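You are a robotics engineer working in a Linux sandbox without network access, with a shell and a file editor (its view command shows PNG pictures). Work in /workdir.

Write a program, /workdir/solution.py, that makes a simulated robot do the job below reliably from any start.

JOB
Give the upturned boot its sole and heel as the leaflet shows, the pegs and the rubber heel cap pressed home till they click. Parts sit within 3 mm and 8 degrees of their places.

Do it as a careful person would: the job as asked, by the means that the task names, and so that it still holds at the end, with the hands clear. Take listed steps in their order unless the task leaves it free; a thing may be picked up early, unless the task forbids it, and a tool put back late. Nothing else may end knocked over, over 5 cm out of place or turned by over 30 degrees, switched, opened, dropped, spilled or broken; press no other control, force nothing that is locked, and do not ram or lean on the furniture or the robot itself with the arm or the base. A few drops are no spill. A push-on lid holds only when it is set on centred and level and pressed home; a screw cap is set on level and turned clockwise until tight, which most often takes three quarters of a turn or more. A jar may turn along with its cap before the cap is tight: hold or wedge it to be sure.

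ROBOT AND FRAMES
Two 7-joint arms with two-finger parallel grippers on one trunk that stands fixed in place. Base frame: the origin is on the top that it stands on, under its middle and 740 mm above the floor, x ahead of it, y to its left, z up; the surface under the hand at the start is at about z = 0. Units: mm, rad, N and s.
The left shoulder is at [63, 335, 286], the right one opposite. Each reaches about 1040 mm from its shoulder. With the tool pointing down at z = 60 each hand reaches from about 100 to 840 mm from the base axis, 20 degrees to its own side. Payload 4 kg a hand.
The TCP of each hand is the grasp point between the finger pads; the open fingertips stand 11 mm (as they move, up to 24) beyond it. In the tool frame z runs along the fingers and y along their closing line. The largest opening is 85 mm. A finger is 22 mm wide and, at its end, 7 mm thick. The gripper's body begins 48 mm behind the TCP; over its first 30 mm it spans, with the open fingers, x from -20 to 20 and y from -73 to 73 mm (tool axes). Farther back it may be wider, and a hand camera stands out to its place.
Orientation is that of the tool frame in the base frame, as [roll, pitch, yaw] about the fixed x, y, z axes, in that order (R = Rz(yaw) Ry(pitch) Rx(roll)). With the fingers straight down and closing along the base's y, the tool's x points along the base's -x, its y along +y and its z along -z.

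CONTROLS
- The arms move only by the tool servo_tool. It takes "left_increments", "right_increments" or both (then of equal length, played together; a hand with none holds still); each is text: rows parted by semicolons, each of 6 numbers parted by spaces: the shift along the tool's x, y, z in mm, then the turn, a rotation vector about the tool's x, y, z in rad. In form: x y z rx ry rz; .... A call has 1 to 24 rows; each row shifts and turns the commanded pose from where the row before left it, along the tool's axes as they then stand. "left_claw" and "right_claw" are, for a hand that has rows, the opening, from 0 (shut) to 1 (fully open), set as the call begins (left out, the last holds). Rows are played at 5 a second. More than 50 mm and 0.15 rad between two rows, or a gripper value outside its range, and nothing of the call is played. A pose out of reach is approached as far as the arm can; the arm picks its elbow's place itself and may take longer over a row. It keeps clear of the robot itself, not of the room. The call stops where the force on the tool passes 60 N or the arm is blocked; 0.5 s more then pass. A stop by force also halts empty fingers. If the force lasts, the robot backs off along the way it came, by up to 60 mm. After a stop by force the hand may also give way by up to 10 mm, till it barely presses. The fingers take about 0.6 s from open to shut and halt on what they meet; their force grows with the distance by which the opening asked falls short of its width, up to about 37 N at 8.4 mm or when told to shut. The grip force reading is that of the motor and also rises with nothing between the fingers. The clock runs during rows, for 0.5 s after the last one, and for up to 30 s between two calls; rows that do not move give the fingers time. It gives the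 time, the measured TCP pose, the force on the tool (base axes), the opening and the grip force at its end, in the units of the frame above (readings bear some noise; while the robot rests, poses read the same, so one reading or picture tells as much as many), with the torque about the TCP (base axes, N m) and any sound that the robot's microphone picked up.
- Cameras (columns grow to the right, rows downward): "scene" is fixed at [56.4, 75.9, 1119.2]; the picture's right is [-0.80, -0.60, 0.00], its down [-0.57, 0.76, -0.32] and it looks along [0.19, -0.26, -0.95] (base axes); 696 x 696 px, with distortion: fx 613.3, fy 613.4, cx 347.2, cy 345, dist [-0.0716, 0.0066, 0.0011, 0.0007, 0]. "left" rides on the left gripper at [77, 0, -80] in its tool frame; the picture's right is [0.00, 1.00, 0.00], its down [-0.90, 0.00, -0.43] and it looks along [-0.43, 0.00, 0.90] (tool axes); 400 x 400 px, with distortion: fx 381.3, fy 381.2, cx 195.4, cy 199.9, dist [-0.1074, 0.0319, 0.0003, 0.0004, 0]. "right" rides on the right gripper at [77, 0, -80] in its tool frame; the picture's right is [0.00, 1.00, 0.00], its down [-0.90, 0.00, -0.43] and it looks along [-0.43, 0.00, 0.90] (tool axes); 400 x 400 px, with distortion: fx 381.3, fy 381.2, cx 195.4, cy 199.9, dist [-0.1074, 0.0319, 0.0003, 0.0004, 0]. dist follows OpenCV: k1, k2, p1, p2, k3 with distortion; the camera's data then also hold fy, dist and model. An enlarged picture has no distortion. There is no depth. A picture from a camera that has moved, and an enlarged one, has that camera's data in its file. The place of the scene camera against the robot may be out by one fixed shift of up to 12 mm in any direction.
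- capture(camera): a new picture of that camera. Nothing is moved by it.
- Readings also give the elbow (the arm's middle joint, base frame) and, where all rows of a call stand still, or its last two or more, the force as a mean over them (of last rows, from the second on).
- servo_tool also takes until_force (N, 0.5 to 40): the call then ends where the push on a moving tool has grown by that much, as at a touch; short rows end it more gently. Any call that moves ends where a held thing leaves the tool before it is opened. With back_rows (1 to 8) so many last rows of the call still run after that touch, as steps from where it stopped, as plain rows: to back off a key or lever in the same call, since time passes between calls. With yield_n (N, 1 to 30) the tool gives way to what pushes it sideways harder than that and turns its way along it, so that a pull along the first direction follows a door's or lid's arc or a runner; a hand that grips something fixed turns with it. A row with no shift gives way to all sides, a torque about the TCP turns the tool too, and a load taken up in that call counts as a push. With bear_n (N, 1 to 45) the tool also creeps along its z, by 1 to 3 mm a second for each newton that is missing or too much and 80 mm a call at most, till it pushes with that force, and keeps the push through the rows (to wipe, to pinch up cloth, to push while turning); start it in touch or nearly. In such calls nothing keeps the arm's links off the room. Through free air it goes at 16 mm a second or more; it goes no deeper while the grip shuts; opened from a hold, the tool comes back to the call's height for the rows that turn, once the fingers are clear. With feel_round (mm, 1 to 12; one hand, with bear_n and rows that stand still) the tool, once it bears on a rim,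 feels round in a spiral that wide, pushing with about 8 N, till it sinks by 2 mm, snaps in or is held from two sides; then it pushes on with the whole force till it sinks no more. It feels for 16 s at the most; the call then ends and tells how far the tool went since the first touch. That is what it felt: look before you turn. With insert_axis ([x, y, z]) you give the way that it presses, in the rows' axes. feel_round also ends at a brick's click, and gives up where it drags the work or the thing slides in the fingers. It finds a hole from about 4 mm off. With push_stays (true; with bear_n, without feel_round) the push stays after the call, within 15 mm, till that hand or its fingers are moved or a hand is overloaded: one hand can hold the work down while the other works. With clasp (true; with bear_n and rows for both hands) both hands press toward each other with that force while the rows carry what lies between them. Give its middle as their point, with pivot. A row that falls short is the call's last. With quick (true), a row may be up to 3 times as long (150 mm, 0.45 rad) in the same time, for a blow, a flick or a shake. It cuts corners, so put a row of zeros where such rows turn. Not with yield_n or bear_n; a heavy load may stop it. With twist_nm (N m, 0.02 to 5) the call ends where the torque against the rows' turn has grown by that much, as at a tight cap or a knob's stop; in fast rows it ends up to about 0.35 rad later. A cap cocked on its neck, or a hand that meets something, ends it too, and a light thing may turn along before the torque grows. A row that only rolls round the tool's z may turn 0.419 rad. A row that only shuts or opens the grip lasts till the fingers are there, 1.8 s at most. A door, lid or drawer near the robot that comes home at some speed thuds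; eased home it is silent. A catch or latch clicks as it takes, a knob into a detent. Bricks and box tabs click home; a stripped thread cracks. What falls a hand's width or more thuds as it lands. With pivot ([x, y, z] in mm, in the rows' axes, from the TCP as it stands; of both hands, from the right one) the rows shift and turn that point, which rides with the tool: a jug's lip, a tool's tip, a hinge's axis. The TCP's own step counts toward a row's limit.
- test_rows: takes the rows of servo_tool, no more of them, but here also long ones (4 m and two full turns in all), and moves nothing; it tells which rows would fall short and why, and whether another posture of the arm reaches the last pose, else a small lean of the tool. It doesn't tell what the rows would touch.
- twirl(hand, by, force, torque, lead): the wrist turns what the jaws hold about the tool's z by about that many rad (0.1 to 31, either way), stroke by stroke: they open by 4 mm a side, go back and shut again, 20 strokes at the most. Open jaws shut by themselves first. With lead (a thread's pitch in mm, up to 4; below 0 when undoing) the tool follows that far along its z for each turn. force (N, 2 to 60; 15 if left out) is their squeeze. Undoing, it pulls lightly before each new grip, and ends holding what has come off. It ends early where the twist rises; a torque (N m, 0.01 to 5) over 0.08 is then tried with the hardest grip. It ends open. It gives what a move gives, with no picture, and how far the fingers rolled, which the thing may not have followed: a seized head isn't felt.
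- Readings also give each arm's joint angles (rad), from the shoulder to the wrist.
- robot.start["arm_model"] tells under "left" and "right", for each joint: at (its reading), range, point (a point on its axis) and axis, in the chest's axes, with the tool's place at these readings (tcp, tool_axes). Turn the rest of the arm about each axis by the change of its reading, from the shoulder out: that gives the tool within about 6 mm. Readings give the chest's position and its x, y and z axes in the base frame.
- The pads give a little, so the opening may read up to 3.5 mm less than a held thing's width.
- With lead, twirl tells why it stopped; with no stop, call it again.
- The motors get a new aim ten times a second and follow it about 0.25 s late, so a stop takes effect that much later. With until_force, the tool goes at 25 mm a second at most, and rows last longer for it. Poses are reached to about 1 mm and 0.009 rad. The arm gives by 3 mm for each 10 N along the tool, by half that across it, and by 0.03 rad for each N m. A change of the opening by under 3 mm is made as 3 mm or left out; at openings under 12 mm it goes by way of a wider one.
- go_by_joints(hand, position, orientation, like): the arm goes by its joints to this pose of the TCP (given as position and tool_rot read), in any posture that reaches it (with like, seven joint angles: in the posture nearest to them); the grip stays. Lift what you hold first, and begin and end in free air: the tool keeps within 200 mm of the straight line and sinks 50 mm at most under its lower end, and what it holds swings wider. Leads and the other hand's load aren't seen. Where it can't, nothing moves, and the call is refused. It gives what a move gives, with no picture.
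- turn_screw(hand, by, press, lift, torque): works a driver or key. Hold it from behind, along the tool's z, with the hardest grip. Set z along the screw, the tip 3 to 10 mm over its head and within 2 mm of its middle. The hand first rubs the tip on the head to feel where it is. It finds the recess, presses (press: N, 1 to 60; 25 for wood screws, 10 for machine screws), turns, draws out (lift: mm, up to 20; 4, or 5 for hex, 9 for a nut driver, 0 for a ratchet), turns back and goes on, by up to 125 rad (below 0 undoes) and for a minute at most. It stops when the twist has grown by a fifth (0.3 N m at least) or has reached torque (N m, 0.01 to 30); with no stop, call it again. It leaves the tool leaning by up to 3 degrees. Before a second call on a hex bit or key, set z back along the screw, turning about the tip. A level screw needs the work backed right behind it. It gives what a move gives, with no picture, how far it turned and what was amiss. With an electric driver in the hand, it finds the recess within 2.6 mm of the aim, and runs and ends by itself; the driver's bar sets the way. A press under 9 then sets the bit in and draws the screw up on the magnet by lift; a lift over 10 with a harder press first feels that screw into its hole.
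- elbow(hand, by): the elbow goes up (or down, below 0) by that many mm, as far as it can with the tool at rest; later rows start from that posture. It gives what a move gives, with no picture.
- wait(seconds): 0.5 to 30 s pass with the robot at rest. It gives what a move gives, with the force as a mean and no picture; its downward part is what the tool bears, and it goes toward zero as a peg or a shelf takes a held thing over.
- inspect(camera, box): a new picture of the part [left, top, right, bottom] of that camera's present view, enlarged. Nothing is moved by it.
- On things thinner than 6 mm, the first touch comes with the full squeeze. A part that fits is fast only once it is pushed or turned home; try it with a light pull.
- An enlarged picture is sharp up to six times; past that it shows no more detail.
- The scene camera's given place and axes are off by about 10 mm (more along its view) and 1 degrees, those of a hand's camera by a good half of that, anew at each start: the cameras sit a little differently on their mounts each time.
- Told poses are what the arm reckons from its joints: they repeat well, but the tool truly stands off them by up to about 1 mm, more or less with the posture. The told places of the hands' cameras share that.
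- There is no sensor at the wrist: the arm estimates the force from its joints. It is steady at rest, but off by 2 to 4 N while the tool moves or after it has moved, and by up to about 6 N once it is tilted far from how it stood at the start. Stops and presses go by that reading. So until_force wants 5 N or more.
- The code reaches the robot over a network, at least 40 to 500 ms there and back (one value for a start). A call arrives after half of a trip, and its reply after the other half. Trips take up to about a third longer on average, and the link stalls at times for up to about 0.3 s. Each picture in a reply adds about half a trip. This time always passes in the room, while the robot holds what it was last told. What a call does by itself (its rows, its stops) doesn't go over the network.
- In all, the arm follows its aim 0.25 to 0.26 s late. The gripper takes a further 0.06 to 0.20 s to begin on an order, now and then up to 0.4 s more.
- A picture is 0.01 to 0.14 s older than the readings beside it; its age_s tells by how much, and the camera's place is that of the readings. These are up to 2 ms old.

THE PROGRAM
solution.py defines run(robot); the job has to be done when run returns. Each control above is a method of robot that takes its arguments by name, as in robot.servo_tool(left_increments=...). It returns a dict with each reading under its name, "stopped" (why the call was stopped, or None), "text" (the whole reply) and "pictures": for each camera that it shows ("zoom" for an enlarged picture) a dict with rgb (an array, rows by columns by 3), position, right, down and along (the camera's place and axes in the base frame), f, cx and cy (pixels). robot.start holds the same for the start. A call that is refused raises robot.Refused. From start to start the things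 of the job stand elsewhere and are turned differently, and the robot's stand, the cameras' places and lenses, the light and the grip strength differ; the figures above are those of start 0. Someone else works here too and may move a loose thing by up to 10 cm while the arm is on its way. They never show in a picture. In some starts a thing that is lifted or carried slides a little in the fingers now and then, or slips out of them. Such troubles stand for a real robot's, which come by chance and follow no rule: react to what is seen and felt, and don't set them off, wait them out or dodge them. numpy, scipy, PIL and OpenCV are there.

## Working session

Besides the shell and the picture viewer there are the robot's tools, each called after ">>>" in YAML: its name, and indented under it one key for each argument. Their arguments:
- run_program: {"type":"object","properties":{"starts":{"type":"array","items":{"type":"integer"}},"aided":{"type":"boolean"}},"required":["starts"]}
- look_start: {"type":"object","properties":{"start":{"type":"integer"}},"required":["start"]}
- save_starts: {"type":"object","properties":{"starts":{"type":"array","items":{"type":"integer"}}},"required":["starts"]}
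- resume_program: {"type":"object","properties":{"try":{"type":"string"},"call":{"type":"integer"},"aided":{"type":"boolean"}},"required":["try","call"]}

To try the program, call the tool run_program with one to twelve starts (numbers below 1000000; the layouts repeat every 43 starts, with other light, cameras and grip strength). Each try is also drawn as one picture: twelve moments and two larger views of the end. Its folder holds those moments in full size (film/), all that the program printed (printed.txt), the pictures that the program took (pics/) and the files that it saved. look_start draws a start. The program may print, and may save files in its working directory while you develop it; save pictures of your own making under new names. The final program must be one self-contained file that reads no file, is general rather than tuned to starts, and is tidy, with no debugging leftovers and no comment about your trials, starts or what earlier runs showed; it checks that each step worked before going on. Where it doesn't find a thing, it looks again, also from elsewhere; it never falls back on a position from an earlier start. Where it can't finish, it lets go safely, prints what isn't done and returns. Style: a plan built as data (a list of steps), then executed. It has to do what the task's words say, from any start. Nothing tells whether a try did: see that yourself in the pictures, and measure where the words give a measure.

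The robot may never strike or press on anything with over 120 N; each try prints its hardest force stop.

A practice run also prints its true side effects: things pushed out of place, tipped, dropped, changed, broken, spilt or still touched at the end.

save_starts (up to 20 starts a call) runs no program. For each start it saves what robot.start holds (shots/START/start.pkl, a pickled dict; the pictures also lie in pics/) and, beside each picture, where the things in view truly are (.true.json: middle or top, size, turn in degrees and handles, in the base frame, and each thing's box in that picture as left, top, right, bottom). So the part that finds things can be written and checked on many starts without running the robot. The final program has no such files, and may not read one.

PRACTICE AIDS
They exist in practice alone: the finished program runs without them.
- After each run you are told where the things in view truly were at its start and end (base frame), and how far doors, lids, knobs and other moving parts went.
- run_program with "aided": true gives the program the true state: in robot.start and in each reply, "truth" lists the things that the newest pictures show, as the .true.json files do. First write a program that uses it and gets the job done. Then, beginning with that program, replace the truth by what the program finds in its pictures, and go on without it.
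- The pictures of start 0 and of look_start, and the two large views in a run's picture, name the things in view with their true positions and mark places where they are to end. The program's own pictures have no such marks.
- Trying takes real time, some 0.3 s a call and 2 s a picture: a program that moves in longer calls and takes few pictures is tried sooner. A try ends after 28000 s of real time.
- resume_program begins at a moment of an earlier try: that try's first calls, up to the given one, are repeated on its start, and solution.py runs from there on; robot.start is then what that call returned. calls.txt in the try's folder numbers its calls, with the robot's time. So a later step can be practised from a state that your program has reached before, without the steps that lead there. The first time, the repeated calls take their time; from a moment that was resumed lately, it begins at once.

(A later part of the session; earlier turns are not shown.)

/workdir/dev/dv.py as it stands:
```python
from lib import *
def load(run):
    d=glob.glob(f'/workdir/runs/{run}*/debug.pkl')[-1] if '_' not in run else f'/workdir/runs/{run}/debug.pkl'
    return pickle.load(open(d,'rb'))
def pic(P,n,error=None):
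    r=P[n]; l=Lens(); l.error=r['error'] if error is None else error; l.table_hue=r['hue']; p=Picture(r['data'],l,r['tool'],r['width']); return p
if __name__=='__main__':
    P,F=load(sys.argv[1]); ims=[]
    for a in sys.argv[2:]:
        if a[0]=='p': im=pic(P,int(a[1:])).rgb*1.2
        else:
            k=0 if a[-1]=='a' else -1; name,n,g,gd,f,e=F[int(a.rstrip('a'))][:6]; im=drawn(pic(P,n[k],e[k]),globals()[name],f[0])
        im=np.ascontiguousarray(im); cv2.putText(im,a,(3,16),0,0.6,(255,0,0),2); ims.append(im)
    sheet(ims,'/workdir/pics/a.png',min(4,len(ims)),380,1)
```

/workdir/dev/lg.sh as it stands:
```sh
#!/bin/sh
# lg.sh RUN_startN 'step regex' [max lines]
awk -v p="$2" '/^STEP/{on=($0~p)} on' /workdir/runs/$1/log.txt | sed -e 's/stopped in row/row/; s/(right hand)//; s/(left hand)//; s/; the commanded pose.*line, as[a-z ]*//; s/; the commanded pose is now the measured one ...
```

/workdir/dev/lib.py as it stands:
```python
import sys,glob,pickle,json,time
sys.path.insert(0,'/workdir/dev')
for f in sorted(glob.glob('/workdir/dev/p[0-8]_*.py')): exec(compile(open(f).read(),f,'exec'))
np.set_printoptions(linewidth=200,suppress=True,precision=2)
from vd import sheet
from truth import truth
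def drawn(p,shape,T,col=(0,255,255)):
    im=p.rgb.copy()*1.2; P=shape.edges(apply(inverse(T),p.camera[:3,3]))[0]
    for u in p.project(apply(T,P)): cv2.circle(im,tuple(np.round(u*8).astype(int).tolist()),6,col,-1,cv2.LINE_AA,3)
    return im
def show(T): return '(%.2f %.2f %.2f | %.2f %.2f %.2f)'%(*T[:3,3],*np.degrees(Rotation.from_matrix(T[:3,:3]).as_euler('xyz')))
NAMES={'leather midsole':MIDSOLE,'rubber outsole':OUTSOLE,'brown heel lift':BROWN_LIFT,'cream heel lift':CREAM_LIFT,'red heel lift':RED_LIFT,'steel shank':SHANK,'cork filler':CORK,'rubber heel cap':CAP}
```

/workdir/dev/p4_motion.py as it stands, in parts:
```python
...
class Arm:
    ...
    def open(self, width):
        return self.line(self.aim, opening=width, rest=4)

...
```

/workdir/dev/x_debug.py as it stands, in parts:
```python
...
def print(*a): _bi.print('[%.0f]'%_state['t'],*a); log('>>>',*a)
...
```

View /workdir/pics/b.png

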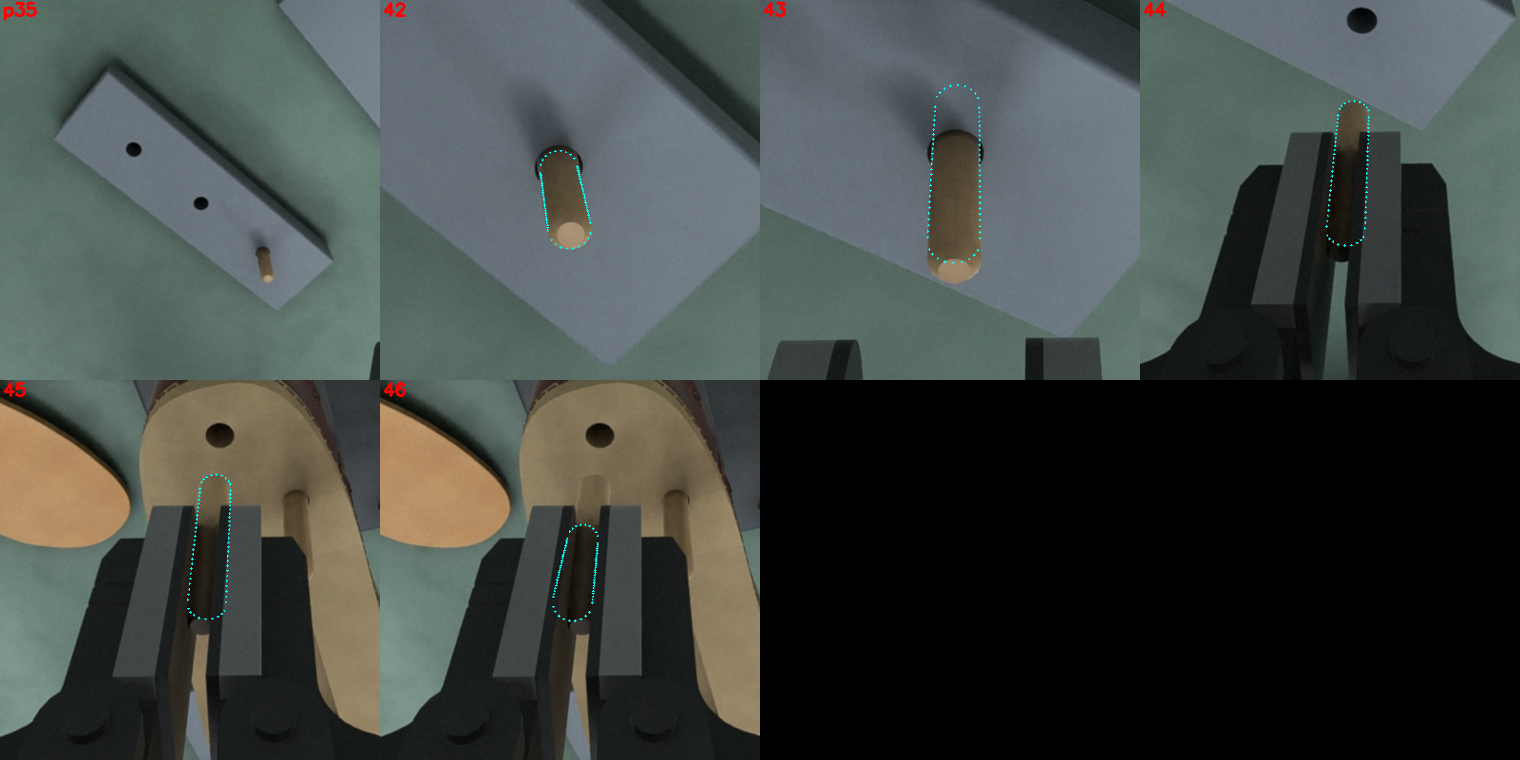

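View /workdir/pics/a.png

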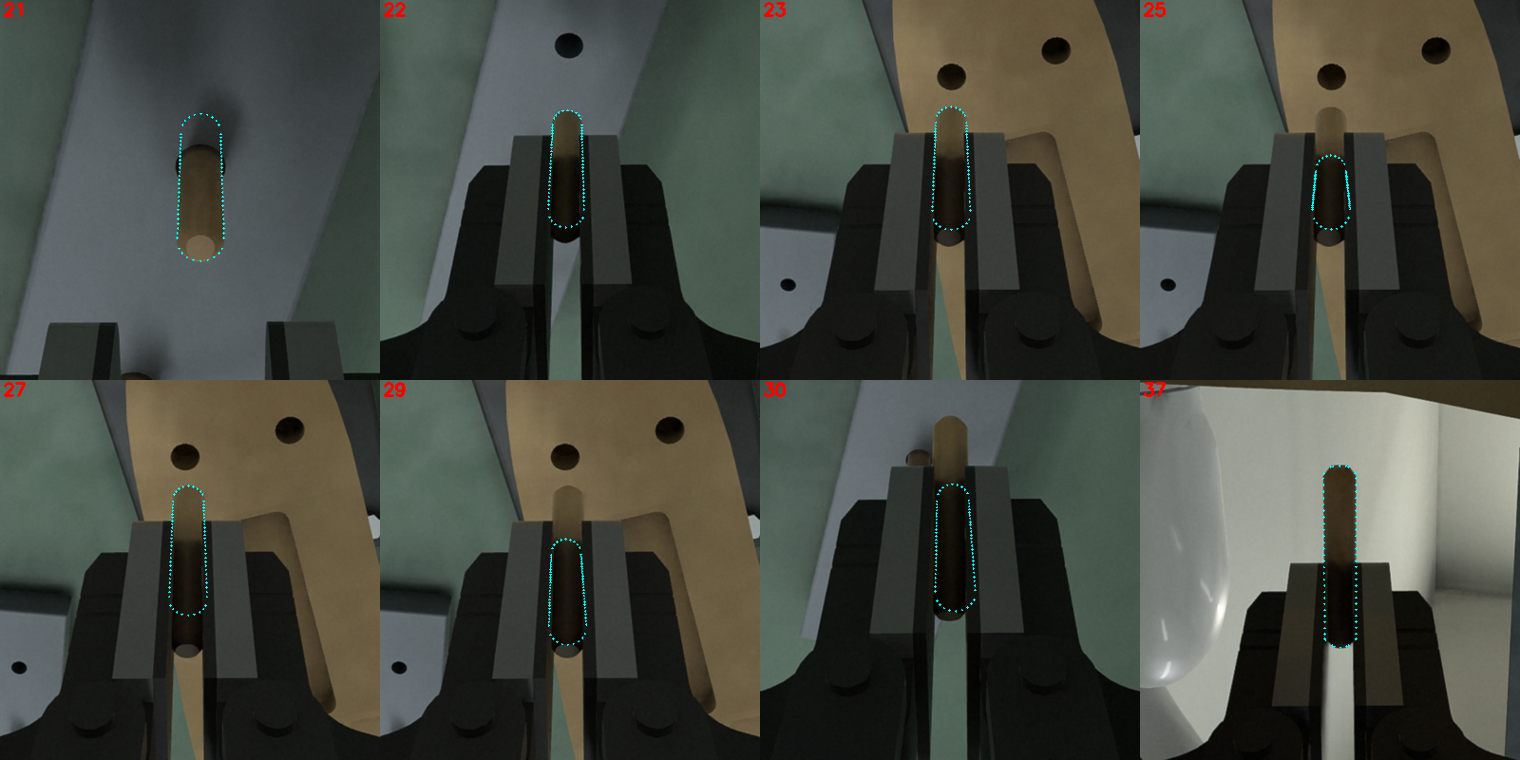

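```bash
cd /workdir && dev/lg.sh 024_start17 'peg 3' 200 260 | tail -n +91; dev/lg.sh 024_start17 'midsole' 200 260
```

```text
 l line t360 #162 [428.9 120.8 48.6] err [-0.15 0.08 0.24 0.31 -0.22 -0.13] w15.1 F[0. 2. 1.] {'until_force': 15.0} 
 l line t362 #163 [428.9 120.7 24.6] err [-0.31 0.06 0.53 -0.21 -0.28 -0.13] w15.1 F[ 1. 0. -2.] {'until_force': 8.0} 
 l line t364 #164 [428.9 120.7 24.6] err [-0.22 0.08 0.43 -0.21 -0.16 -0.13] w6.1 F[ 1. 0. -1.] {'opening': 0.0} 
 l line t366 #165 [428.9 120.7 69.6] err [ 0.08 0.16 -0.16 -0.21 -0.16 -0.13] w6.1 F[1. 0. 0.] 
 fit69 PEG p[58] (428.38 115.58 47.51 | -9.53 88.78 95.13) sup 0.97 moved [-0.61 1.81 0.77 -0.18 -1.37 -0.19]
 l travel t377 #169 [328.5 143.7 191.6] err [-0.22 0.18 -0.25 -0.07 -0.14 0.1 ] w6.1 F[ 1. 1. -1.] 
 fit70 PEG p[59] (315.73 126.17 195.19 | 179.97 0.77 -120.16) sup 0.76 moved [-0.55 0.35 1.36 -0.14 -0.64 -0.02]
 fit71 PEG p[59] (315.61 125.92 194.50 | 179.91 -3.43 -120.13) sup 0.84 moved [ 1. 0.35 2.02 -0.19 3.57 -0.04]
 fit72 PEG p[59] (314.89 124.74 191.18 | 179.75 -8.31 -120.13) sup 0.84 moved [ 3.84 0.43 5.18 -0.35 8.44 -0.04]
 l line t379 #171 [328.6 143.2 176.8] err [-0.65 0.21 -0.14 -0.04 0.03 0.01] w6.1 F[2. 3. 1.] {'until_force': 8.0} 
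 l line t383 #172 [328.6 143.2 176.8] err [-16.2 0.53 -1.88 -0.72 3.88 0. ] w5.5 F[1. 3. 1.] {'bear_n': 15.0, 'feel_round': 4.0, 'insert_axis': ''} row 2 : it sank and bears again, or is held from two sides the left tool went since the first touch: [0.8, 0.9, 
 l line t385 #173 [328.9 144.6 160.5] err [-0.31 -0.05 0.06 0.06 -0. 0.01] w14.8 F[ 2. 2. -1.] {'opening': 15.0} 
 l line t386 #174 [328.9 144.6 205.5] err [-0.19 0.19 -0.14 0.11 -0.11 0.01] w14.8 F[ 1. 3. -1.] 
STEP leather midsole call 215
 r travel t466 #216 [157. 76.9 207.7] err [ 0.09 -0.7 0.39 -0.27 -0. -0.13] w50.8 F[-1. -0. -2.] 
 r line t468 #217 [157. 76.9 207.7] err [ 0.66 0.02 0.38 -0.27 -0. -0.13] w85.3 F[-2. 0. -2.] {'opening': 85.0} 
 fit85 MIDSOLE p[72] (127.52 156.42 -0.33 | -0.31 1.78 -55.81) sup 1.00 moved [-2.05 -2.46 -3.88 -0.28 1.78 -1.81]
 fit86 MIDSOLE p[73] (127.57 156.46 0.07 | -0.45 1.95 -55.85) sup 1.00 moved [ 0.02 0.04 0.15 -0.14 0.18 -0.03]
 grip right (51.58 -1.16 21.09 | 180.00 9.77 180.00) pitch 0 cost 0.0 side 1 cpu 0.1
 r travel t473 #220 [152.9 117.9 66.3] err [ 0.01 0.04 0.38 0.05 -0.15 0.13] w85.3 F[-1. -0. -2.] 
 r line t475 #221 [152.9 117.9 66.3] err [-0.01 -0.1 0.39 0.05 -0.15 0.13] w64.4 F[-2. -0. -2.] {'opening': 63.9} 
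 fit87 MIDSOLE p[73, 74] (127.87 156.21 0.76 | -0.17 2.29 -55.88) sup 1.00 moved [ 0.41 0.01 0.24 0.29 0.34 -0.03]
 r line t477 #223 [154.6 114.9 45.3] err [-0.5 -0.04 0.18 0.34 -0.02 0.16] w64.4 F[-1. 0. -1.] {'until_force': 15.0} 
 r line t479 #224 [156.3 112.2 21.5] err [-0.08 -0.25 0.23 0.34 -0.02 0.16] w64.4 F[-0. 0. -1.] {'until_force': 8.0} 
 r line t481 #225 [156.3 112.2 21.5] err [ 0.06 -0.49 0.01 -0.24 -0.14 0.16] w55.7 F[-1. 0. -0.] {'opening': 42.9} 
 r line t482 #226 [156.3 112.2 66.5] err [ 0.17 0.28 0.3 -0.11 -0.14 0.16] w55.7 F[-2. 1. -2.] 
 fit88 MIDSOLE p[75] (128.09 155.85 45.63 | -0.13 2.32 -55.74) sup 1.00 moved [ 0.49 -0.58 0.15 0.16 0.03 0.16]
 r travel t487 #229 [315.6 75.8 211.9] err [-0.11 -0.17 0.57 0.05 0.14 -0.18] w55.7 F[-2. 0. -2.] 
 fit89 MIDSOLE p[76] (316.45 126.08 189.66 | 0.07 0.40 -89.89) sup 0.98 moved [ 0.58 0.09 0.43 0.15 0.26 -0.19]
 r line t488 #231 [315.4 76.4 195.4] err [-0.41 0.58 0.16 -0.23 0.23 0.14] w55.7 F[-1. -0. -1.] {'until_force': 8.0} 
 r line t490 #232 [315.4 76.4 184.4] err [-0.11 0.28 -2.13 0.05 0.11 0.03] w55.7 F[-1. -1. 4.] {'until_force': 7.0} 
 fit90 MIDSOLE p[77] (316.38 127.59 171.06 | -0.26 6.49 -89.63) sup 0.99 moved [ 0.18 0.08 -2.36 -0.23 6.38 0.29]
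>>> fitting the leather midsole: its holes missed the pegs
 r line t492 #234 [315.4 76.4 184.4] err [ 0.24 0.38 -1.28 0.05 -0. 0.03] w55.7 F[-1. -0. 3.] {'opening': 0.0} 
 r travel t498 #237 [151.4 120.5 88.6] err [ 0.22 0.48 0.75 -0.23 0.03 0.13] w55.7 F[-1. 0. -1.] 
 fit91 MIDSOLE p[78] (123.16 163.71 75.86 | -0.54 9.85 -55.56) sup 1.00 moved [-0.02 -0.25 -0.04 -0.18 1.06 0.02]
 r travel t502 #240 [315.7 78.1 209.9] err [-0.09 0.42 0.4 -0.04 -0.18 -0.28] w55.7 F[-1. -0. -2.] 
 fit92 MIDSOLE p[79] (316.80 127.33 189.43 | 0.05 0.13 -89.70) sup 0.97 moved [-0.78 0.05 0.21 0.09 0.32 -0.1 ]
 r line t503 #242 [315.6 77.4 193.5] err [-0.05 -0.09 -0.21 0.05 0.25 -0.04] w55.7 F[-0. 0. -2.] {'until_force': 8.0} 
 r line t505 #243 [315.6 77.4 182.5] err [-0.24 0. 0.48 -0.01 0.13 -0.04] w55.7 F[-0. -0. -1.] {'until_force': 7.0} 
 fit93 MIDSOLE p[80] (316.44 125.66 162.00 | 0.24 0.24 -89.74) sup 0.88 moved [ 0.79 0.12 -0.17 0.24 0.11 0.09]
 r line t508 #245 [315.6 78.2 166.7] err [-0.78 0.44 -0.17 -0.27 0.24 -0.05] w55.7 F[-1. 0. -1.] {'until_force': 7.0} 
 r line t510 #246 [315.6 78.2 166.7] err [ 0.01 0.03 -0.32 0.19 0.19 -0.27] w65.2 F[-1. -0. -1.] {'opening': 64.7} 
 r line t511 #247 [315.6 78.2 211.7] err [-0.65 0.14 -0.42 0.19 0.19 -0.27] w65.2 F[-1. 0. -1.] 
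 fit94 MIDSOLE p[81] (316.15 126.82 142.52 | 0.00 -0.04 -89.70) sup 0.93 moved [-0.07 -0.04 -0.23 0. -0.04 0.17]
```

```bash
cd /workdir && dev/lg.sh 024_start0 'peg 2' 62 230; python3 dev/dv.py 024_start0 $(grep -A200 'STEP peg 2' runs/024_start0/log.txt | grep -o 'fit[0-9]* PEG ' | head -1 | tr -dc 0-9)
```

```text
STEP peg 2 call 64
 r travel t171 #65 [ 257.6 -406.3 171.8] err [-0.26 -0.19 0.11 -0.02 -0. 0.05] w14.8 F[-2. 0. -1.] 
 r line t173 #66 [ 257.6 -406.3 171.8] err [-0.21 0.01 0.21 -0.02 -0. 0.05] w85.1 F[-2. 0. -1.] {'opening': 85.0} 
 fit26 PEG_BLOCK p[29] (214.93 -394.54 -3.96 | -0.01 -0.02 101.62) sup 0.91 moved [-0.17 -0.26 0.04 -0.01 -0.02 -0.38]
 fit27 PEG_BLOCK p[30] (215.08 -394.19 -3.75 | -0.73 -0.99 101.21) sup 1.00 moved [ 0.04 -0.02 0.21 -0.72 -0.96 -0.41]
 grip right (-0.07 -0.13 47.38 | 180.00 20.00 -120.00) pitch -20 cost 0.0 side 1 cpu 1.6
 r travel t177 #69 [ 228.9 -401. 89.9] err [ 0.08 -0.35 0.02 -0.09 -0.03 -0.23] w85.1 F[-2. -2. -1.] 
 r line t179 #70 [ 228.9 -401. 89.9] err [-0.2 0.23 0.53 0.01 0.09 0.03] w14.8 F[-1. -1. -1.] {'opening': 15.0} 
 fit28 PEG p[31] (213.58 -393.12 1.21 | -0.38 -0.03 101.20) sup 1.00 moved [1.71 1.09 0.95 0.35 0.95 0. ]
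 r line t180 #72 [ 221. -395.9 71.2] err [-0.66 0.36 -0.2 0.36 -0.08 -0.04] w14.8 F[-1. 0. 3.] {'until_force': 15.0} 
 r line t182 #73 [ 213.4 -393.3 48.6] err [-0.77 0.21 0.16 0.36 -0.03 -0.04] w14.8 F[-1. -1. 2.] {'until_force': 8.0} 
 r line t184 #74 [ 213.4 -393.3 48.6] err [-0.77 0.21 0.16 0.36 -0.03 -0.04] w0.0 F[-0. -0. 2.] {'opening': 0.0} 
 r line t186 #75 [ 213.4 -393.3 48.6] err [-0.77 0.21 0.16 0.36 -0.03 -0.04] w14.8 F[-0. -0. 2.] {'opening': 15.0} 
>>> fitting the peg 2: the fingers did not close on it
 r line t188 #76 [ 213.4 -393.3 83.6] err [-0.29 0.27 0.2 0.36 -0.03 -0.04] w14.8 F[-0. 0. -2.] {'until_force': 15.0} 
 r travel t194 #78 [ 311.1 -111. 221.1] err [-0.59 -0.74 0.41 -0.16 -0. -0.13] w14.8 F[-0. -0. 1.] 
 r line t196 #79 [ 311.1 -111. 221.1] err [-0.33 -0.33 0.18 -0.08 -0. -0.03] w84.8 F[ 0. -1. 1.] {'opening': 85.0} 
 r travel t208 #82 [ 230.6 -381.7 124.5] err [-0.13 0.23 0.37 0.03 0.11 0.16] w84.8 F[-2. -0. 0.] 
 fit29 PEG p[33] (222.33 -395.82 4.71 | 1.33 -0.88 35.99) sup 0.81 moved [ 1.13 -0.09 -2.79 1.33 -0.88 0. ]
 fit30 PEG p[33] (210.37 -355.04 -0.16 | -0.22 -0.34 36.00) sup 0.79 moved [ 0.67 0.81 -7.66 -0.22 -0.34 0. ]
 fit31 PEG p[33] (210.31 -355.34 0.85 | -0.16 -0.38 24.00) sup 0.77 moved [ 2.34 3.28 -6.64 -0.16 -0.38 0. ]
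 fit32 PEG p[34] (220.32 -394.40 6.91 | 6.07 0.15 36.06) sup 0.99 moved [-0.44 0.96 2.09 4.74 1.03 -0. ]
 grip right (-0.04 0.04 46.64 | 180.00 10.00 -45.00) pitch -10 cost 0.0 side 1 cpu 1.0
 r travel t218 #85 [ 233.8 -403.2 96.8] err [-0.11 -0.6 0.03 -0.23 -0. 0.15] w84.8 F[-0. -2. 1.] 
 r line t220 #86 [ 233.8 -403.2 96.8] err [-0.08 -0.6 0.13 -0.23 -0. 0.15] w15.1 F[-0. -2. 1.] {'opening': 15.0} 
 fit33 PEG p[34, 35] (219.65 -393.72 3.89 | 7.56 1.52 36.22) sup 0.98 moved [ 0.28 0.17 -3.11 1.48 1.38 0. ]
 r line t222 #88 [ 230.6 -400.7 73.1] err [-0.43 -0.54 0.04 0.01 0.18 0.19] w15.1 F[-0. 1. 1.] {'until_force': 15.0} 
 r line t224 #89 [ 224.2 -397.9 50.1] err [-0.27 -0.07 0.21 0.01 0.18 0.19] w15.1 F[-1. 0. 1.] {'until_force': 8.0} 
 r line t226 #90 [ 224.2 -397.9 50.1] err [-0.19 0. 0.07 -0.13 0.2 -0.31] w5.9 F[-0. -0. 1.] {'opening': 0.0} 
 r line t228 #91 [ 224.2 -397.9 95.1] err [-0.31 -0.3 -0.91 -0.13 0.2 -0.31] w5.9 F[-1. -2. -0.] 
 fit34 PEG p[36] (217.77 -393.18 49.89 | 10.25 3.80 36.53) sup 1.00 moved [-0.79 0.67 -0.27 2.68 2.3 -0.04]
 r travel t234 #94 [328. -96.7 209.8] err [-37.65 90.88 -12.89 1.27 -2.66 9.58] w0.0 F[-0. -1. -1.] stopped : the held thing left the tool heard: thud
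>>> fitting the peg 2: the right arm was stopped on its way: stopped : the held thing left the tool
 r line t235 #95 [ 342.9 -193.2 227.3] err [-0.62 1.14 0.21 0.02 -0. 0.11] w0.0 F[-1. -2. -0.] {'opening': 0.0} 
 r travel t238 #96 [ 313.7 -113.7 221.1] err [-0.44 -0.3 -0.18 0.1 0.11 -0.02] w0.0 F[-1. -2. -0.] 
 r line t240 #97 [ 313.7 -113.7 221.1] err [-0.06 -0.11 -0.04 0.1 0.11 -0.02] w85.1 F[-1. -0. -0.] {'opening': 85.0} 
 r travel t242 #99 [ 303.7 -154.7 261.9] err [ 0.02 0.06 0.03 0.17 -0. 0.09] w85.1 F[-1. -1. -1.] 
 r travel t246 #102 [ 391.8 -204. 105. ] err [0.4 0.29 0.51 0.12 0. 0.08] w85.1 F[-3. 1. 1.] 
 fit35 PEG p[39] (316.96 -239.93 -3.16 | 178.07 87.69 -10.00) sup 0.97 moved [ 6.85 3.14 7.6 -3.93 2.31 -0. ]
 fit36 PEG p[40] (313.75 -240.01 -6.42 | 177.67 88.36 -10.72) sup 0.93 moved [ 2.94 0.42 3.29 0.32 -0.66 0. ]
>>> fitting the peg 2: no hand can take it where it lies
 r travel t253 #106 [ 313.7 -113.7 221.1] err [-0.2 -0.34 -0.2 -0.02 -0.18 -0.18] w85.1 F[-0. -1. -0.] 
 r travel t262 #109 [ 316.1 -287.1 88.1] err [-0.08 0.53 -0.4 0.15 -0.11 0.17] w85.1 F[-1. -1. 0.] 
 fit37 PEG p[42] (319.72 -219.22 -15.32 | 1.15 88.90 173.77) sup 0.93 moved [ 1.07 -1.12 2.16 1.37 -1.1 0.01]
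 fit38 PEG p[43] (322.10 -224.61 -11.01 | 0.20 87.93 173.47) sup 0.89 moved [-4.66 5.24 -2.98 -0.64 -0.97 0. ]
>>> fitting the peg 2: no hand can take it where it lies
 r travel t272 #113 [ 313.7 -113.7 221.1] err [ 0.56 -0.27 -0.24 0.25 -0.18 -0.13] w85.1 F[-0. -2. -0.] 
 r travel t280 #116 [ 324.4 -272.2 84.6] err [ 0.47 -0.42 0.08 -0.03 0. 0.17] w85.1 F[-0. -1. 0.] 
 fit39 PEG p[45] (317.75 -220.16 -15.92 | -2.17 89.13 169.98) sup 0.93 moved [-1.72 1.75 0.72 -4.14 -0.87 -0. ]
 fit40 PEG p[46] (320.06 -224.01 -12.57 | -2.09 88.89 170.31) sup 0.91 moved [-3.47 3.58 -2.76 -0.25 -0.24 -0. ]
>>> fitting the peg 2: no hand can take it where it lies
 r travel t289 #120 [ 313.7 -113.7 221.1] err [-0.5 -0.01 -0.09 -0.12 -0.18 -0.08] w85.1 F[ 0. -1. -1.] 
 r travel t299 #123 [ 322.1 -274. 81.4] err [ 0.17 0.06 -0.17 -0.21 0.16 0.21] w85.1 F[-2. -0. 0.] 
 fit41 PEG p[48] (326.23 -236.37 -14.22 | -2.77 89.83 168.53) sup 0.90 moved [-5.07 0.63 -0.81 -3.3 -0.17 -0. ]
 fit42 PEG p[48] (308.91 -233.14 -17.50 | 178.27 89.85 -10.47) sup 0.50 moved [-1.69 0.68 -0.29 -3.25 0.15 0. ]
 fit43 PEG p[48] (341.19 -237.86 -18.28 | -179.21 89.96 -7.57) sup 0.54 moved [-0.95 -0.57 1.34 -3.63 0.04 -0. ]
 fit44 PEG p[48] (323.47 -240.16 -23.31 | 0.28 0.28 36.00) sup 0.40 moved [ 0.04 -2.19 -1.07 0.28 0.28 0. ]
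 fit45 PEG p[48] (298.35 -232.37 -22.69 | 0.00 0.28 36.00) sup 0.26 moved [ 2. 1.15 -0.45 0. 0.28 -0. ]
 fit46 PEG p[48] (301.73 -234.29 -23.77 | 0.06 -0.14 36.00) sup 0.23 moved [ 1.37 0.12 -1.53 0.06 -0.14 -0. ]
 fit47 PEG p[49] (326.65 -238.82 0.45 | -171.23 89.95 -0.09) sup 1.00 moved [-14.61 2.31 -0.74 0.17 0.22 -0. ]
>>> fitting the peg 2: no hand can take it where it lies
 r travel t307 #127 [ 336.4 -118.3 221.1] err [ 0.7 0.4 -0.19 0.02 -0.12 0.04] w85.1 F[-1. -2. 0.] 
```

```bash
cd /workdir && python3 dev/truth.py 2>/dev/null | head -50; ls runs | tail -32 | tr '\n' ' '
```

```text
 0 L(534,-69,-85)  | w( 384, 220) rel(-123, 301) y-173 t 2 z14 | w( 138, 114) rel(-377, 218) y-108 t11 z 9 | cream(-92,-284) peg(216,-394)
 1 L(463,227,-88)  | w( 169, 245) rel(-292,  27) y  91 t 2 z 5 | w( 180,  81) rel(-287,-136) y-169 t 6 z12 | cream(-37,-354) peg(202,-35)
 2 L(551,-155,-89)  | w( 189, 158) rel(-356, 320) y-127 t 8 z10 | w( 420, -93) rel(-129,  64) y-104 t 2 z 6 | cream(-110,-154)
 3 L(495,-34,-92)    -    | w( 193, 282) rel(-312, 306) y -58 t 1 z 9 | cream(-71,-158) peg(189,-225)
 4 L(552,66,-90)  | w( 214, 292) rel(-337, 226) y   1 t 1 z 8 | w( 387,  47) rel(-164, -18) y  -3 t 7 z13 | cream(-100,-247) peg(156,-71)
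 5 L(486,-47,-85)  | w( 383, 147) rel( -85, 203) y -84 t26 z23 | w( 172,  99) rel(-300, 173) y 109 t 9 z 9 | cream(-30,-294) peg(158,-220)
 6 L(540,51,-94)  | w( 238, 367) rel(-322, 293) y-177 t11 z16 | w( 130, 175) rel(-417,  94) y -38 t 2 z 6 | cream(-87,-219)
 7 L(286,204,-45)  | w( 206, 163) rel( -85,  27) y-152 t 1 z 9 | w(-149,  84) rel(-392, 223) y-152 t 6 z11 | cream(-108,-174) peg(72,-124)
 8 L(549,16,-92)  | w( 463,  38) rel( -86,  18) y-106 t 2 z 5 | w( 119, 202) rel(-435, 171) y  11 t11 z18 | cream(-71,-257) peg(134,-110)
 9 L(550,185,-89)  | w( 408, 447) rel(-136, 264) y-105 t 0 z25 | w( 189, 491) rel(-354, 312) y -23 t 1 z 9 | cream(-92,-185) peg(133,-7)
10 L(493,158,-90)  | w( 276, 255) rel(-216,  97) y  -6 t 2 z 5 | w( 217, 507) rel(-275, 349) y -94 t 1 z15 | cream(-82,-179) peg(141,20)
11 L(471,85,-90)  | w( 291, 434) rel(-179, 349) y -80 t 1 z15 | w( 316, 154) rel(-154,  69) y  94 t 9 z18 | cream(-76,-203)
12 L(537,98,-89)  | w( 280, 392) rel(-251, 299) y-167 t 0 z15 | w( 247, 212) rel(-287, 118) y 121 t 4 z24 | cream(-87,-255)
13 L(495,88,-90)  | w( 121, 109) rel(-373,  21) y  12 t 1 z 7 | w( 356,  95) rel(-138,   7) y  51 t 4 z14 | cream(-96,-301) peg(76,-158)
14 L(475,87,-94)  | w( 371, 279) rel(-116, 183) y  97 t 6 z11 | w(  81, 159) rel(-397,  44) y -38 t 1 z 7 | cream(-45,-302) peg(205,-214)
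15 L(528,213,-84)  | w( 179, 161) rel(-352, -16) y  86 t 2 z 5 | w( 170, 436) rel(-333, 258) y  -9 t 9 z12 | cream(-101,-273) peg(251,-26)
16 L(495,67,-90)  | w( 401, 233) rel( -93, 166) y-166 t 7 z11 | w( 148, 150) rel(-346,  83) y -95 t 2 z 6 | cream(-67,-180) peg(99,-39)
17 L(545,67,-90)  | w( 161, 108) rel(-383,  41) y -56 t 2 z 5 | w( 278, 290) rel(-266, 223) y  52 t 4 z12 | cream(-72,-236) peg(240,-117)
18 L(545,-6,-91)  | w( 483,  89) rel( -62,  94) y  97 t 1 z 8 | w( 264, 158) rel(-283, 160) y   1 t 1 z 9 | cream(-69,-194) peg(275,-150)
19 L(537,202,-90)  | w( 403, 482) rel(-133, 280) y-128 t 4 z13 | w( 247, 214) rel(-289,  12) y 101 t18 z15 | cream(-69,-297) peg(136,-11)
20 L(550,68,-89)  | w( 366, 309) rel(-179, 244) y -86 t24 z23 | w( 183,  33) rel(-367, -28) y  18 t 1 z10 | cream(-75,-256) peg(240,-86)
21 L(536,177,-91)  | w( 305, 501) rel(-236, 319) y 101 t10 z18 | w( 251, 305) rel(-286, 123) y 169 t 2 z 6 | cream(-61,-182)
22 L(498,24,-89)  | w( 429, 414) rel( -62, 391) y  63 t15 z17 | w( 269, 338) rel(-222, 318) y-126 t 9 z16 | cream(-85,-111)
23 L(552,112,-91)  | w( 219, 323) rel(-336, 205) y  77 t10 z 9 | w( 186,  25) rel(-364, -93) y  18 t 1 z10 | cream(-76,-222) peg(205,-156)
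24 L(452,17,-89)  | w( 322, 107) rel(-128,  92) y 120 t 1 z 7 | w( 121, 108) rel(-328,  96) y-174 t 7 z12 | cream(-110,-89) peg(125,-201)
25 L(545,67,-90)  | w( 510, 379) rel( -34, 312) y 146 t 5 z12 | w( 227, 323) rel(-317, 256) y -94 t 2 z 6 | cream(-60,-194)
26 L(497,54,-91)  | w( 286, 394) rel(-216, 335) y-140 t10 z18 | w( 121,   6) rel(-374, -55) y  72 t 2 z 6 | cream(-57,-231) peg(200,-152)
27 L(491,69,-89)  | w( 335, 196) rel(-152, 129) y  82 t27 z21 | w( 149,  29) rel(-342, -34) y -61 t 1 z10 | cream(-100,-250) peg(100,-152)
28 L(546,121,-91)  | w( 471, 321) rel( -77, 198) y-116 t11 z14 | w( 296, 403) rel(-254, 277) y-132 t14 z15 | cream(-94,-306) peg(238,-123)
29 L(545,74,-88)  | w( 446,  50) rel( -99, -20) y-136 t 5 z11 | w( 240, 217) rel(-299, 153) y 135 t 6 z11 | cream(-94,-233) peg(145,-105)
30 L(545,268,-92)  | w( 227, 169) rel(-314,-110) y  93 t 2 z 5 | w( 444, 251) rel( -99, -20) y-173 t 2 z11 | cream(-69,-319) peg(219,-81)
31 L(537,58,-90)  | w( 354, 375) rel(-182, 317) y -83 t15 z22 | w( 172, 206) rel(-364, 148) y  -9 t 1 z 9 | cream(-68,-223)
32 L(477,-38,-90)  | w( 306, 336) rel(-170, 374) y  26 t 0 z15 | w( 146,  84) rel(-330, 122) y-112 t 2 z 6 | cream(-87,-159)
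33 L(196,288,-44)  | w( 209, 158) rel( -84, -99) y-131 t 1 z 9 | w(-152, 167) rel(-329, 166) y  46 t13 z18 | cream(-65,-328)
34 L(499,204,-89)  | w( 421, 439) rel( -73, 236) y 104 t13 z13 | w( 223, 454) rel(-271, 255) y-157 t10 z14 | cream(-16,-281) peg(162,-7)
35 L(543,73,-91)  | w( 442, 138) rel(-101,  62) y-143 t 1 z 9 | w( 247, 200) rel(-297, 121) y  76 t 4 z 9 | cream(-80,-233) peg(134,-51)
36 L(547,61,-92)  | w( 494, 349) rel( -63, 285) y  98 t16 z14 | w( 269, 236) rel(-284, 165) y 120 t 8 z10 | cream(-65,-242) peg(208,-164)
37 L(545,67,-90)  | w( 488,  51) rel( -56, -15) y  93 t 2 z 5 | w( 137, 172) rel(-407, 105) y-132 t 5 z 9 | cream(-95,-215) peg(217,-71)
38 L(551,67,-89)  | w( 364, 373) rel(-180, 309) y  29 t10 z17 | w( 187,  72) rel(-363,  11) y 154 t 2 z 6 | cream(-82,-175) peg(174,-107)
39 L(550,160,-90)  | w( 407, 343) rel(-142, 183) y   7 t 3 z12 | w( 295, 474) rel(-254, 314) y  96 t16 z17 | cream(-102,-201) peg(244,-14)
40 L(497,267,-78)  | w( 361, 424) rel(-100, 182) y -85 t 0 z25 | w( 174, 431) rel(-281, 227) y  12 t 4 z13 | cream(-71,-259) peg(219,13)
41 L(550,-136,-89)  | w( 393, 209) rel(-150, 349) y-115 t 1 z15 | w( 164, 125) rel(-381, 269) y 133 t 7 z10 | cream(-104,-147) peg(182,-328)
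42 L(550,2,-88)  | w( 305, 118) rel(-240, 123) y   5 t17 z12 | w( 206, 281) rel(-334, 290) y  -6 t10 z12 | cream(-70,-154) peg(185,-236)
010_start2 010_start33 010_start41 010_start7 010_start9 011_start17 011_start7 012_start17 013_start17 014_start17 015_start17 016_start17 017_start0 017_start13 017_start17 017_start5 018_start13 019_start13 020_start13 021_start10 021_start12 021_start13 021_start17 021_start21 021_start4 022_start12 022_start17 022_start4 023_start13 024_start0 024_start10 024_start17 
```

```bash
cd /workdir && for s in 4 13 17 10 12; do python3 - <<E
import json,glob
for f in sorted(glob.glob('shots/$s/**/*.true.json',recursive=True)):
    d=json.load(open(f))
    items=d if isinstance(d,list) else d.get('things',d)
    for t in (items if isinstance(items,list) else items.values()):
        if isinstance(t,dict) and 'outsole' in t.get('name',''): print($s,f.split('/')[-1],t)
E
done; dev/lg.sh 024_start17 'outsole' 30 200
```

```text
4 000_left.true.json {'name': 'rubber outsole', 'centre': [409.0, 46.0, 13.0], 'size': [186.0, 65.0, 14.0], 'yaw': -3.0, 'tilt': 7, 'foot_top_z': [-5.0, 30.0], 'box': [164, -12, 225, 128]}
4 000_right.true.json {'name': 'rubber outsole', 'centre': [409.0, 46.0, 13.0], 'size': [186.0, 65.0, 14.0], 'yaw': -3.0, 'tilt': 7, 'foot_top_z': [-5.0, 30.0]}
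4 000_scene.true.json {'name': 'rubber outsole', 'centre': [409.0, 46.0, 13.0], 'size': [186.0, 65.0, 14.0], 'yaw': -3.0, 'tilt': 7, 'foot_top_z': [-5.0, 30.0], 'box': [265, 204, 305, 307]}
13 000_left.true.json {'name': 'rubber outsole', 'centre': [370.0, 113.0, 14.0], 'size': [186.0, 65.0, 14.0], 'yaw': 51.0, 'tilt': 4, 'foot_top_z': [1.0, 27.0], 'box': [312, -10, 405, 76]}
13 000_right.true.json {'name': 'rubber outsole', 'centre': [370.0, 113.0, 14.0], 'size': [186.0, 65.0, 14.0], 'yaw': 51.0, 'tilt': 4, 'foot_top_z': [1.0, 27.0]}
13 000_scene.true.json {'name': 'rubber outsole', 'centre': [370.0, 113.0, 14.0], 'size': [186.0, 65.0, 14.0], 'yaw': 51.0, 'tilt': 4, 'foot_top_z': [1.0, 27.0], 'box': [181, 188, 264, 245]}
17 000_left.true.json {'name': 'rubber outsole', 'centre': [292.0, 308.0, 12.0], 'size': [186.0, 65.0, 14.0], 'yaw': 52.0, 'tilt': 4, 'foot_top_z': [-1.0, 26.0]}
17 000_right.true.json {'name': 'rubber outsole', 'centre': [292.0, 308.0, 12.0], 'size': [186.0, 65.0, 14.0], 'yaw': 52.0, 'tilt': 4, 'foot_top_z': [-1.0, 26.0]}
17 000_scene.true.json {'name': 'rubber outsole', 'centre': [292.0, 308.0, 12.0], 'size': [186.0, 65.0, 14.0], 'yaw': 52.0, 'tilt': 4, 'foot_top_z': [-1.0, 26.0], 'box': [139, 251, 206, 343]}
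10 000_left.true.json {'name': 'rubber outsole', 'centre': [216.0, 486.0, 15.0], 'size': [186.0, 65.0, 14.0], 'yaw': -94.0, 'tilt': 1, 'foot_top_z': [7.0, 24.0]}
10 000_right.true.json {'name': 'rubber outsole', 'centre': [216.0, 486.0, 15.0], 'size': [186.0, 65.0, 14.0], 'yaw': -94.0, 'tilt': 1, 'foot_top_z': [7.0, 24.0]}
10 000_scene.true.json {'name': 'rubber outsole', 'centre': [216.0, 486.0, 15.0], 'size': [186.0, 65.0, 14.0], 'yaw': -94.0, 'tilt': 1, 'foot_top_z': [7.0, 24.0], 'box': [140, 261, 203, 320]}
12 000_left.true.json {'name': 'rubber outsole', 'centre': [236.0, 231.0, 24.0], 'size': [186.0, 65.0, 14.0], 'yaw': 121.0, 'tilt': 4, 'foot_top_z': [9.0, 38.0]}
12 000_right.true.json {'name': 'rubber outsole', 'centre': [236.0, 231.0, 24.0], 'size': [186.0, 65.0, 14.0], 'yaw': 121.0, 'tilt': 4, 'foot_top_z': [9.0, 38.0]}
12 000_scene.true.json {'name': 'rubber outsole', 'centre': [236.0, 231.0, 24.0], 'size': [186.0, 65.0, 14.0], 'yaw': 121.0, 'tilt': 4, 'foot_top_z': [9.0, 38.0], 'box': [260, 365, 318, 385]}
STEP rubber outsole call 248
 r travel t516 #249 [ 293.9 -195. 330. ] err [-0.81 0.34 -0.5 -0.03 0.11 -0.02] w65.2 F[-1. -1. 0.] 
 l travel t521 #250 [282.1 298.9 208.5] err [ 0.04 -0.39 -0.48 -0.06 0.17 -0.08] w14.8 F[1. 1. 0.] 
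 l line t523 #251 [282.1 298.9 208.5] err [ 0.24 -0.29 -0.51 -0.02 0.11 -0.18] w85.3 F[1. 1. 0.] {'opening': 85.0} 
 fit95 OUTSOLE p[82] (243.57 244.95 0.33 | -2.51 -3.62 51.76) sup 0.91 moved [-3.34 -0.03 4.7 -2.58 -3.57 -2.32]
 fit96 OUTSOLE p[83] (243.29 244.82 -0.60 | -2.63 -3.71 51.71) sup 0.91 moved [-0.35 0.12 -0.78 -0.13 -0.09 -0.06]
 grip right (78.81 -0.53 24.38 | 180.00 9.77 180.00) pitch 0 cost 1.0 side 1 cpu 0.2
 l travel t529 #254 [389.2 520. 660. ] err [ 0.05 0.02 0.3 -0.2 -0.12 -0.15] w85.3 F[ 2. 0. -0.] 
 r travel t540 #256 [282.5 298.7 72.5] err [ 0.27 0.79 -0.57 0.02 -0.11 -0. ] w65.2 F[-2. -0. -1.] 
 r line t542 #257 [282.5 298.7 72.5] err [-0.52 -0.22 0.18 0.02 -0.11 -0. ] w69.9 F[-2. 0. -1.] {'opening': 70.0} 
 fit97 OUTSOLE p[83, 84] (244.19 246.30 0.54 | -3.06 -2.71 51.90) sup 0.86 moved [ 1.97 0.57 -0.36 -0.41 0.99 0.24]
 r line t544 #259 [287.3 304.5 52. ] err [ 0.31 -0.21 0.36 0.2 -0.13 0.14] w69.9 F[-1. -1. -1.] {'until_force': 15.0} 
 r line t546 #260 [291.5 307.8 28.6] err [ 0.1 -0.08 0.81 0.2 -0.19 0.15] w69.9 F[-1. -1. 0.] {'until_force': 8.0} 
 r line t548 #261 [291.5 307.8 28.6] err [-0.45 0.01 -1.23 -0.09 0.09 0.13] w62.1 F[-1. -0. 2.] {'opening': 49.0} 
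 r line t549 #262 [291.5 307.8 73.6] err [-0.15 -0.42 0.17 -0.03 0.09 0.13] w62.1 F[-2. -0. -1.] 
 fit98 OUTSOLE p[85] (244.34 245.85 43.31 | -3.10 -3.06 51.88) sup 1.00 moved [-0.39 0.13 -0.31 0.02 -0.36 -0.02]
 r travel t559 #265 [316. 47.2 215.3] err [ 0.04 -0.26 -0.14 -0.02 -0.08 -0.11] w62.1 F[-1. -0. -2.] 
 fit99 OUTSOLE p[86] (315.32 126.88 189.17 | -0.21 -0.12 -89.84) sup 0.96 moved [-0.1 -0.76 -0.09 -0.22 -0.04 -0.07]
 r line t561 #267 [316.7 47.1 199.4] err [ 0.13 -0.17 -0.26 0.21 -0.12 -0.07] w62.1 F[-1. -1. -2.] {'until_force': 8.0} 
 r line t563 #268 [316.7 47.1 188.4] err [-0.12 0.03 0.08 0.21 -0.12 -0.07] w62.1 F[-2. -1. -1.] {'until_force': 7.0} 
 fit100 OUTSOLE p[87] (316.21 126.73 162.04 | -0.15 -0.13 -89.80) sup 0.97 moved [-0.16 -0.07 -0. 0.06 -0.01 0.04]
 r line t566 #270 [316.7 47. 173.4] err [-0.3 -0.25 0.44 0.14 -0.13 -0.1 ] w62.1 F[ 0. -1. -1.] {'until_force': 7.0} 
 r line t567 #271 [316.7 47. 173.4] err [-0.3 -0.25 0.44 0.14 -0.13 -0.1 ] w71.3 F[ 0. -1. -0.] {'opening': 71.1} 
 r line t568 #272 [316.7 47. 218.4] err [-0.02 0.25 0.3 0.14 -0.13 -0.1 ] w71.3 F[-1. 0. -1.] 
 fit101 OUTSOLE p[88] (316.37 126.15 145.81 | -0.05 0.06 -89.79) sup 0.87 moved [ 0.62 0.07 -1.07 -0.05 0.06 0.09]
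```

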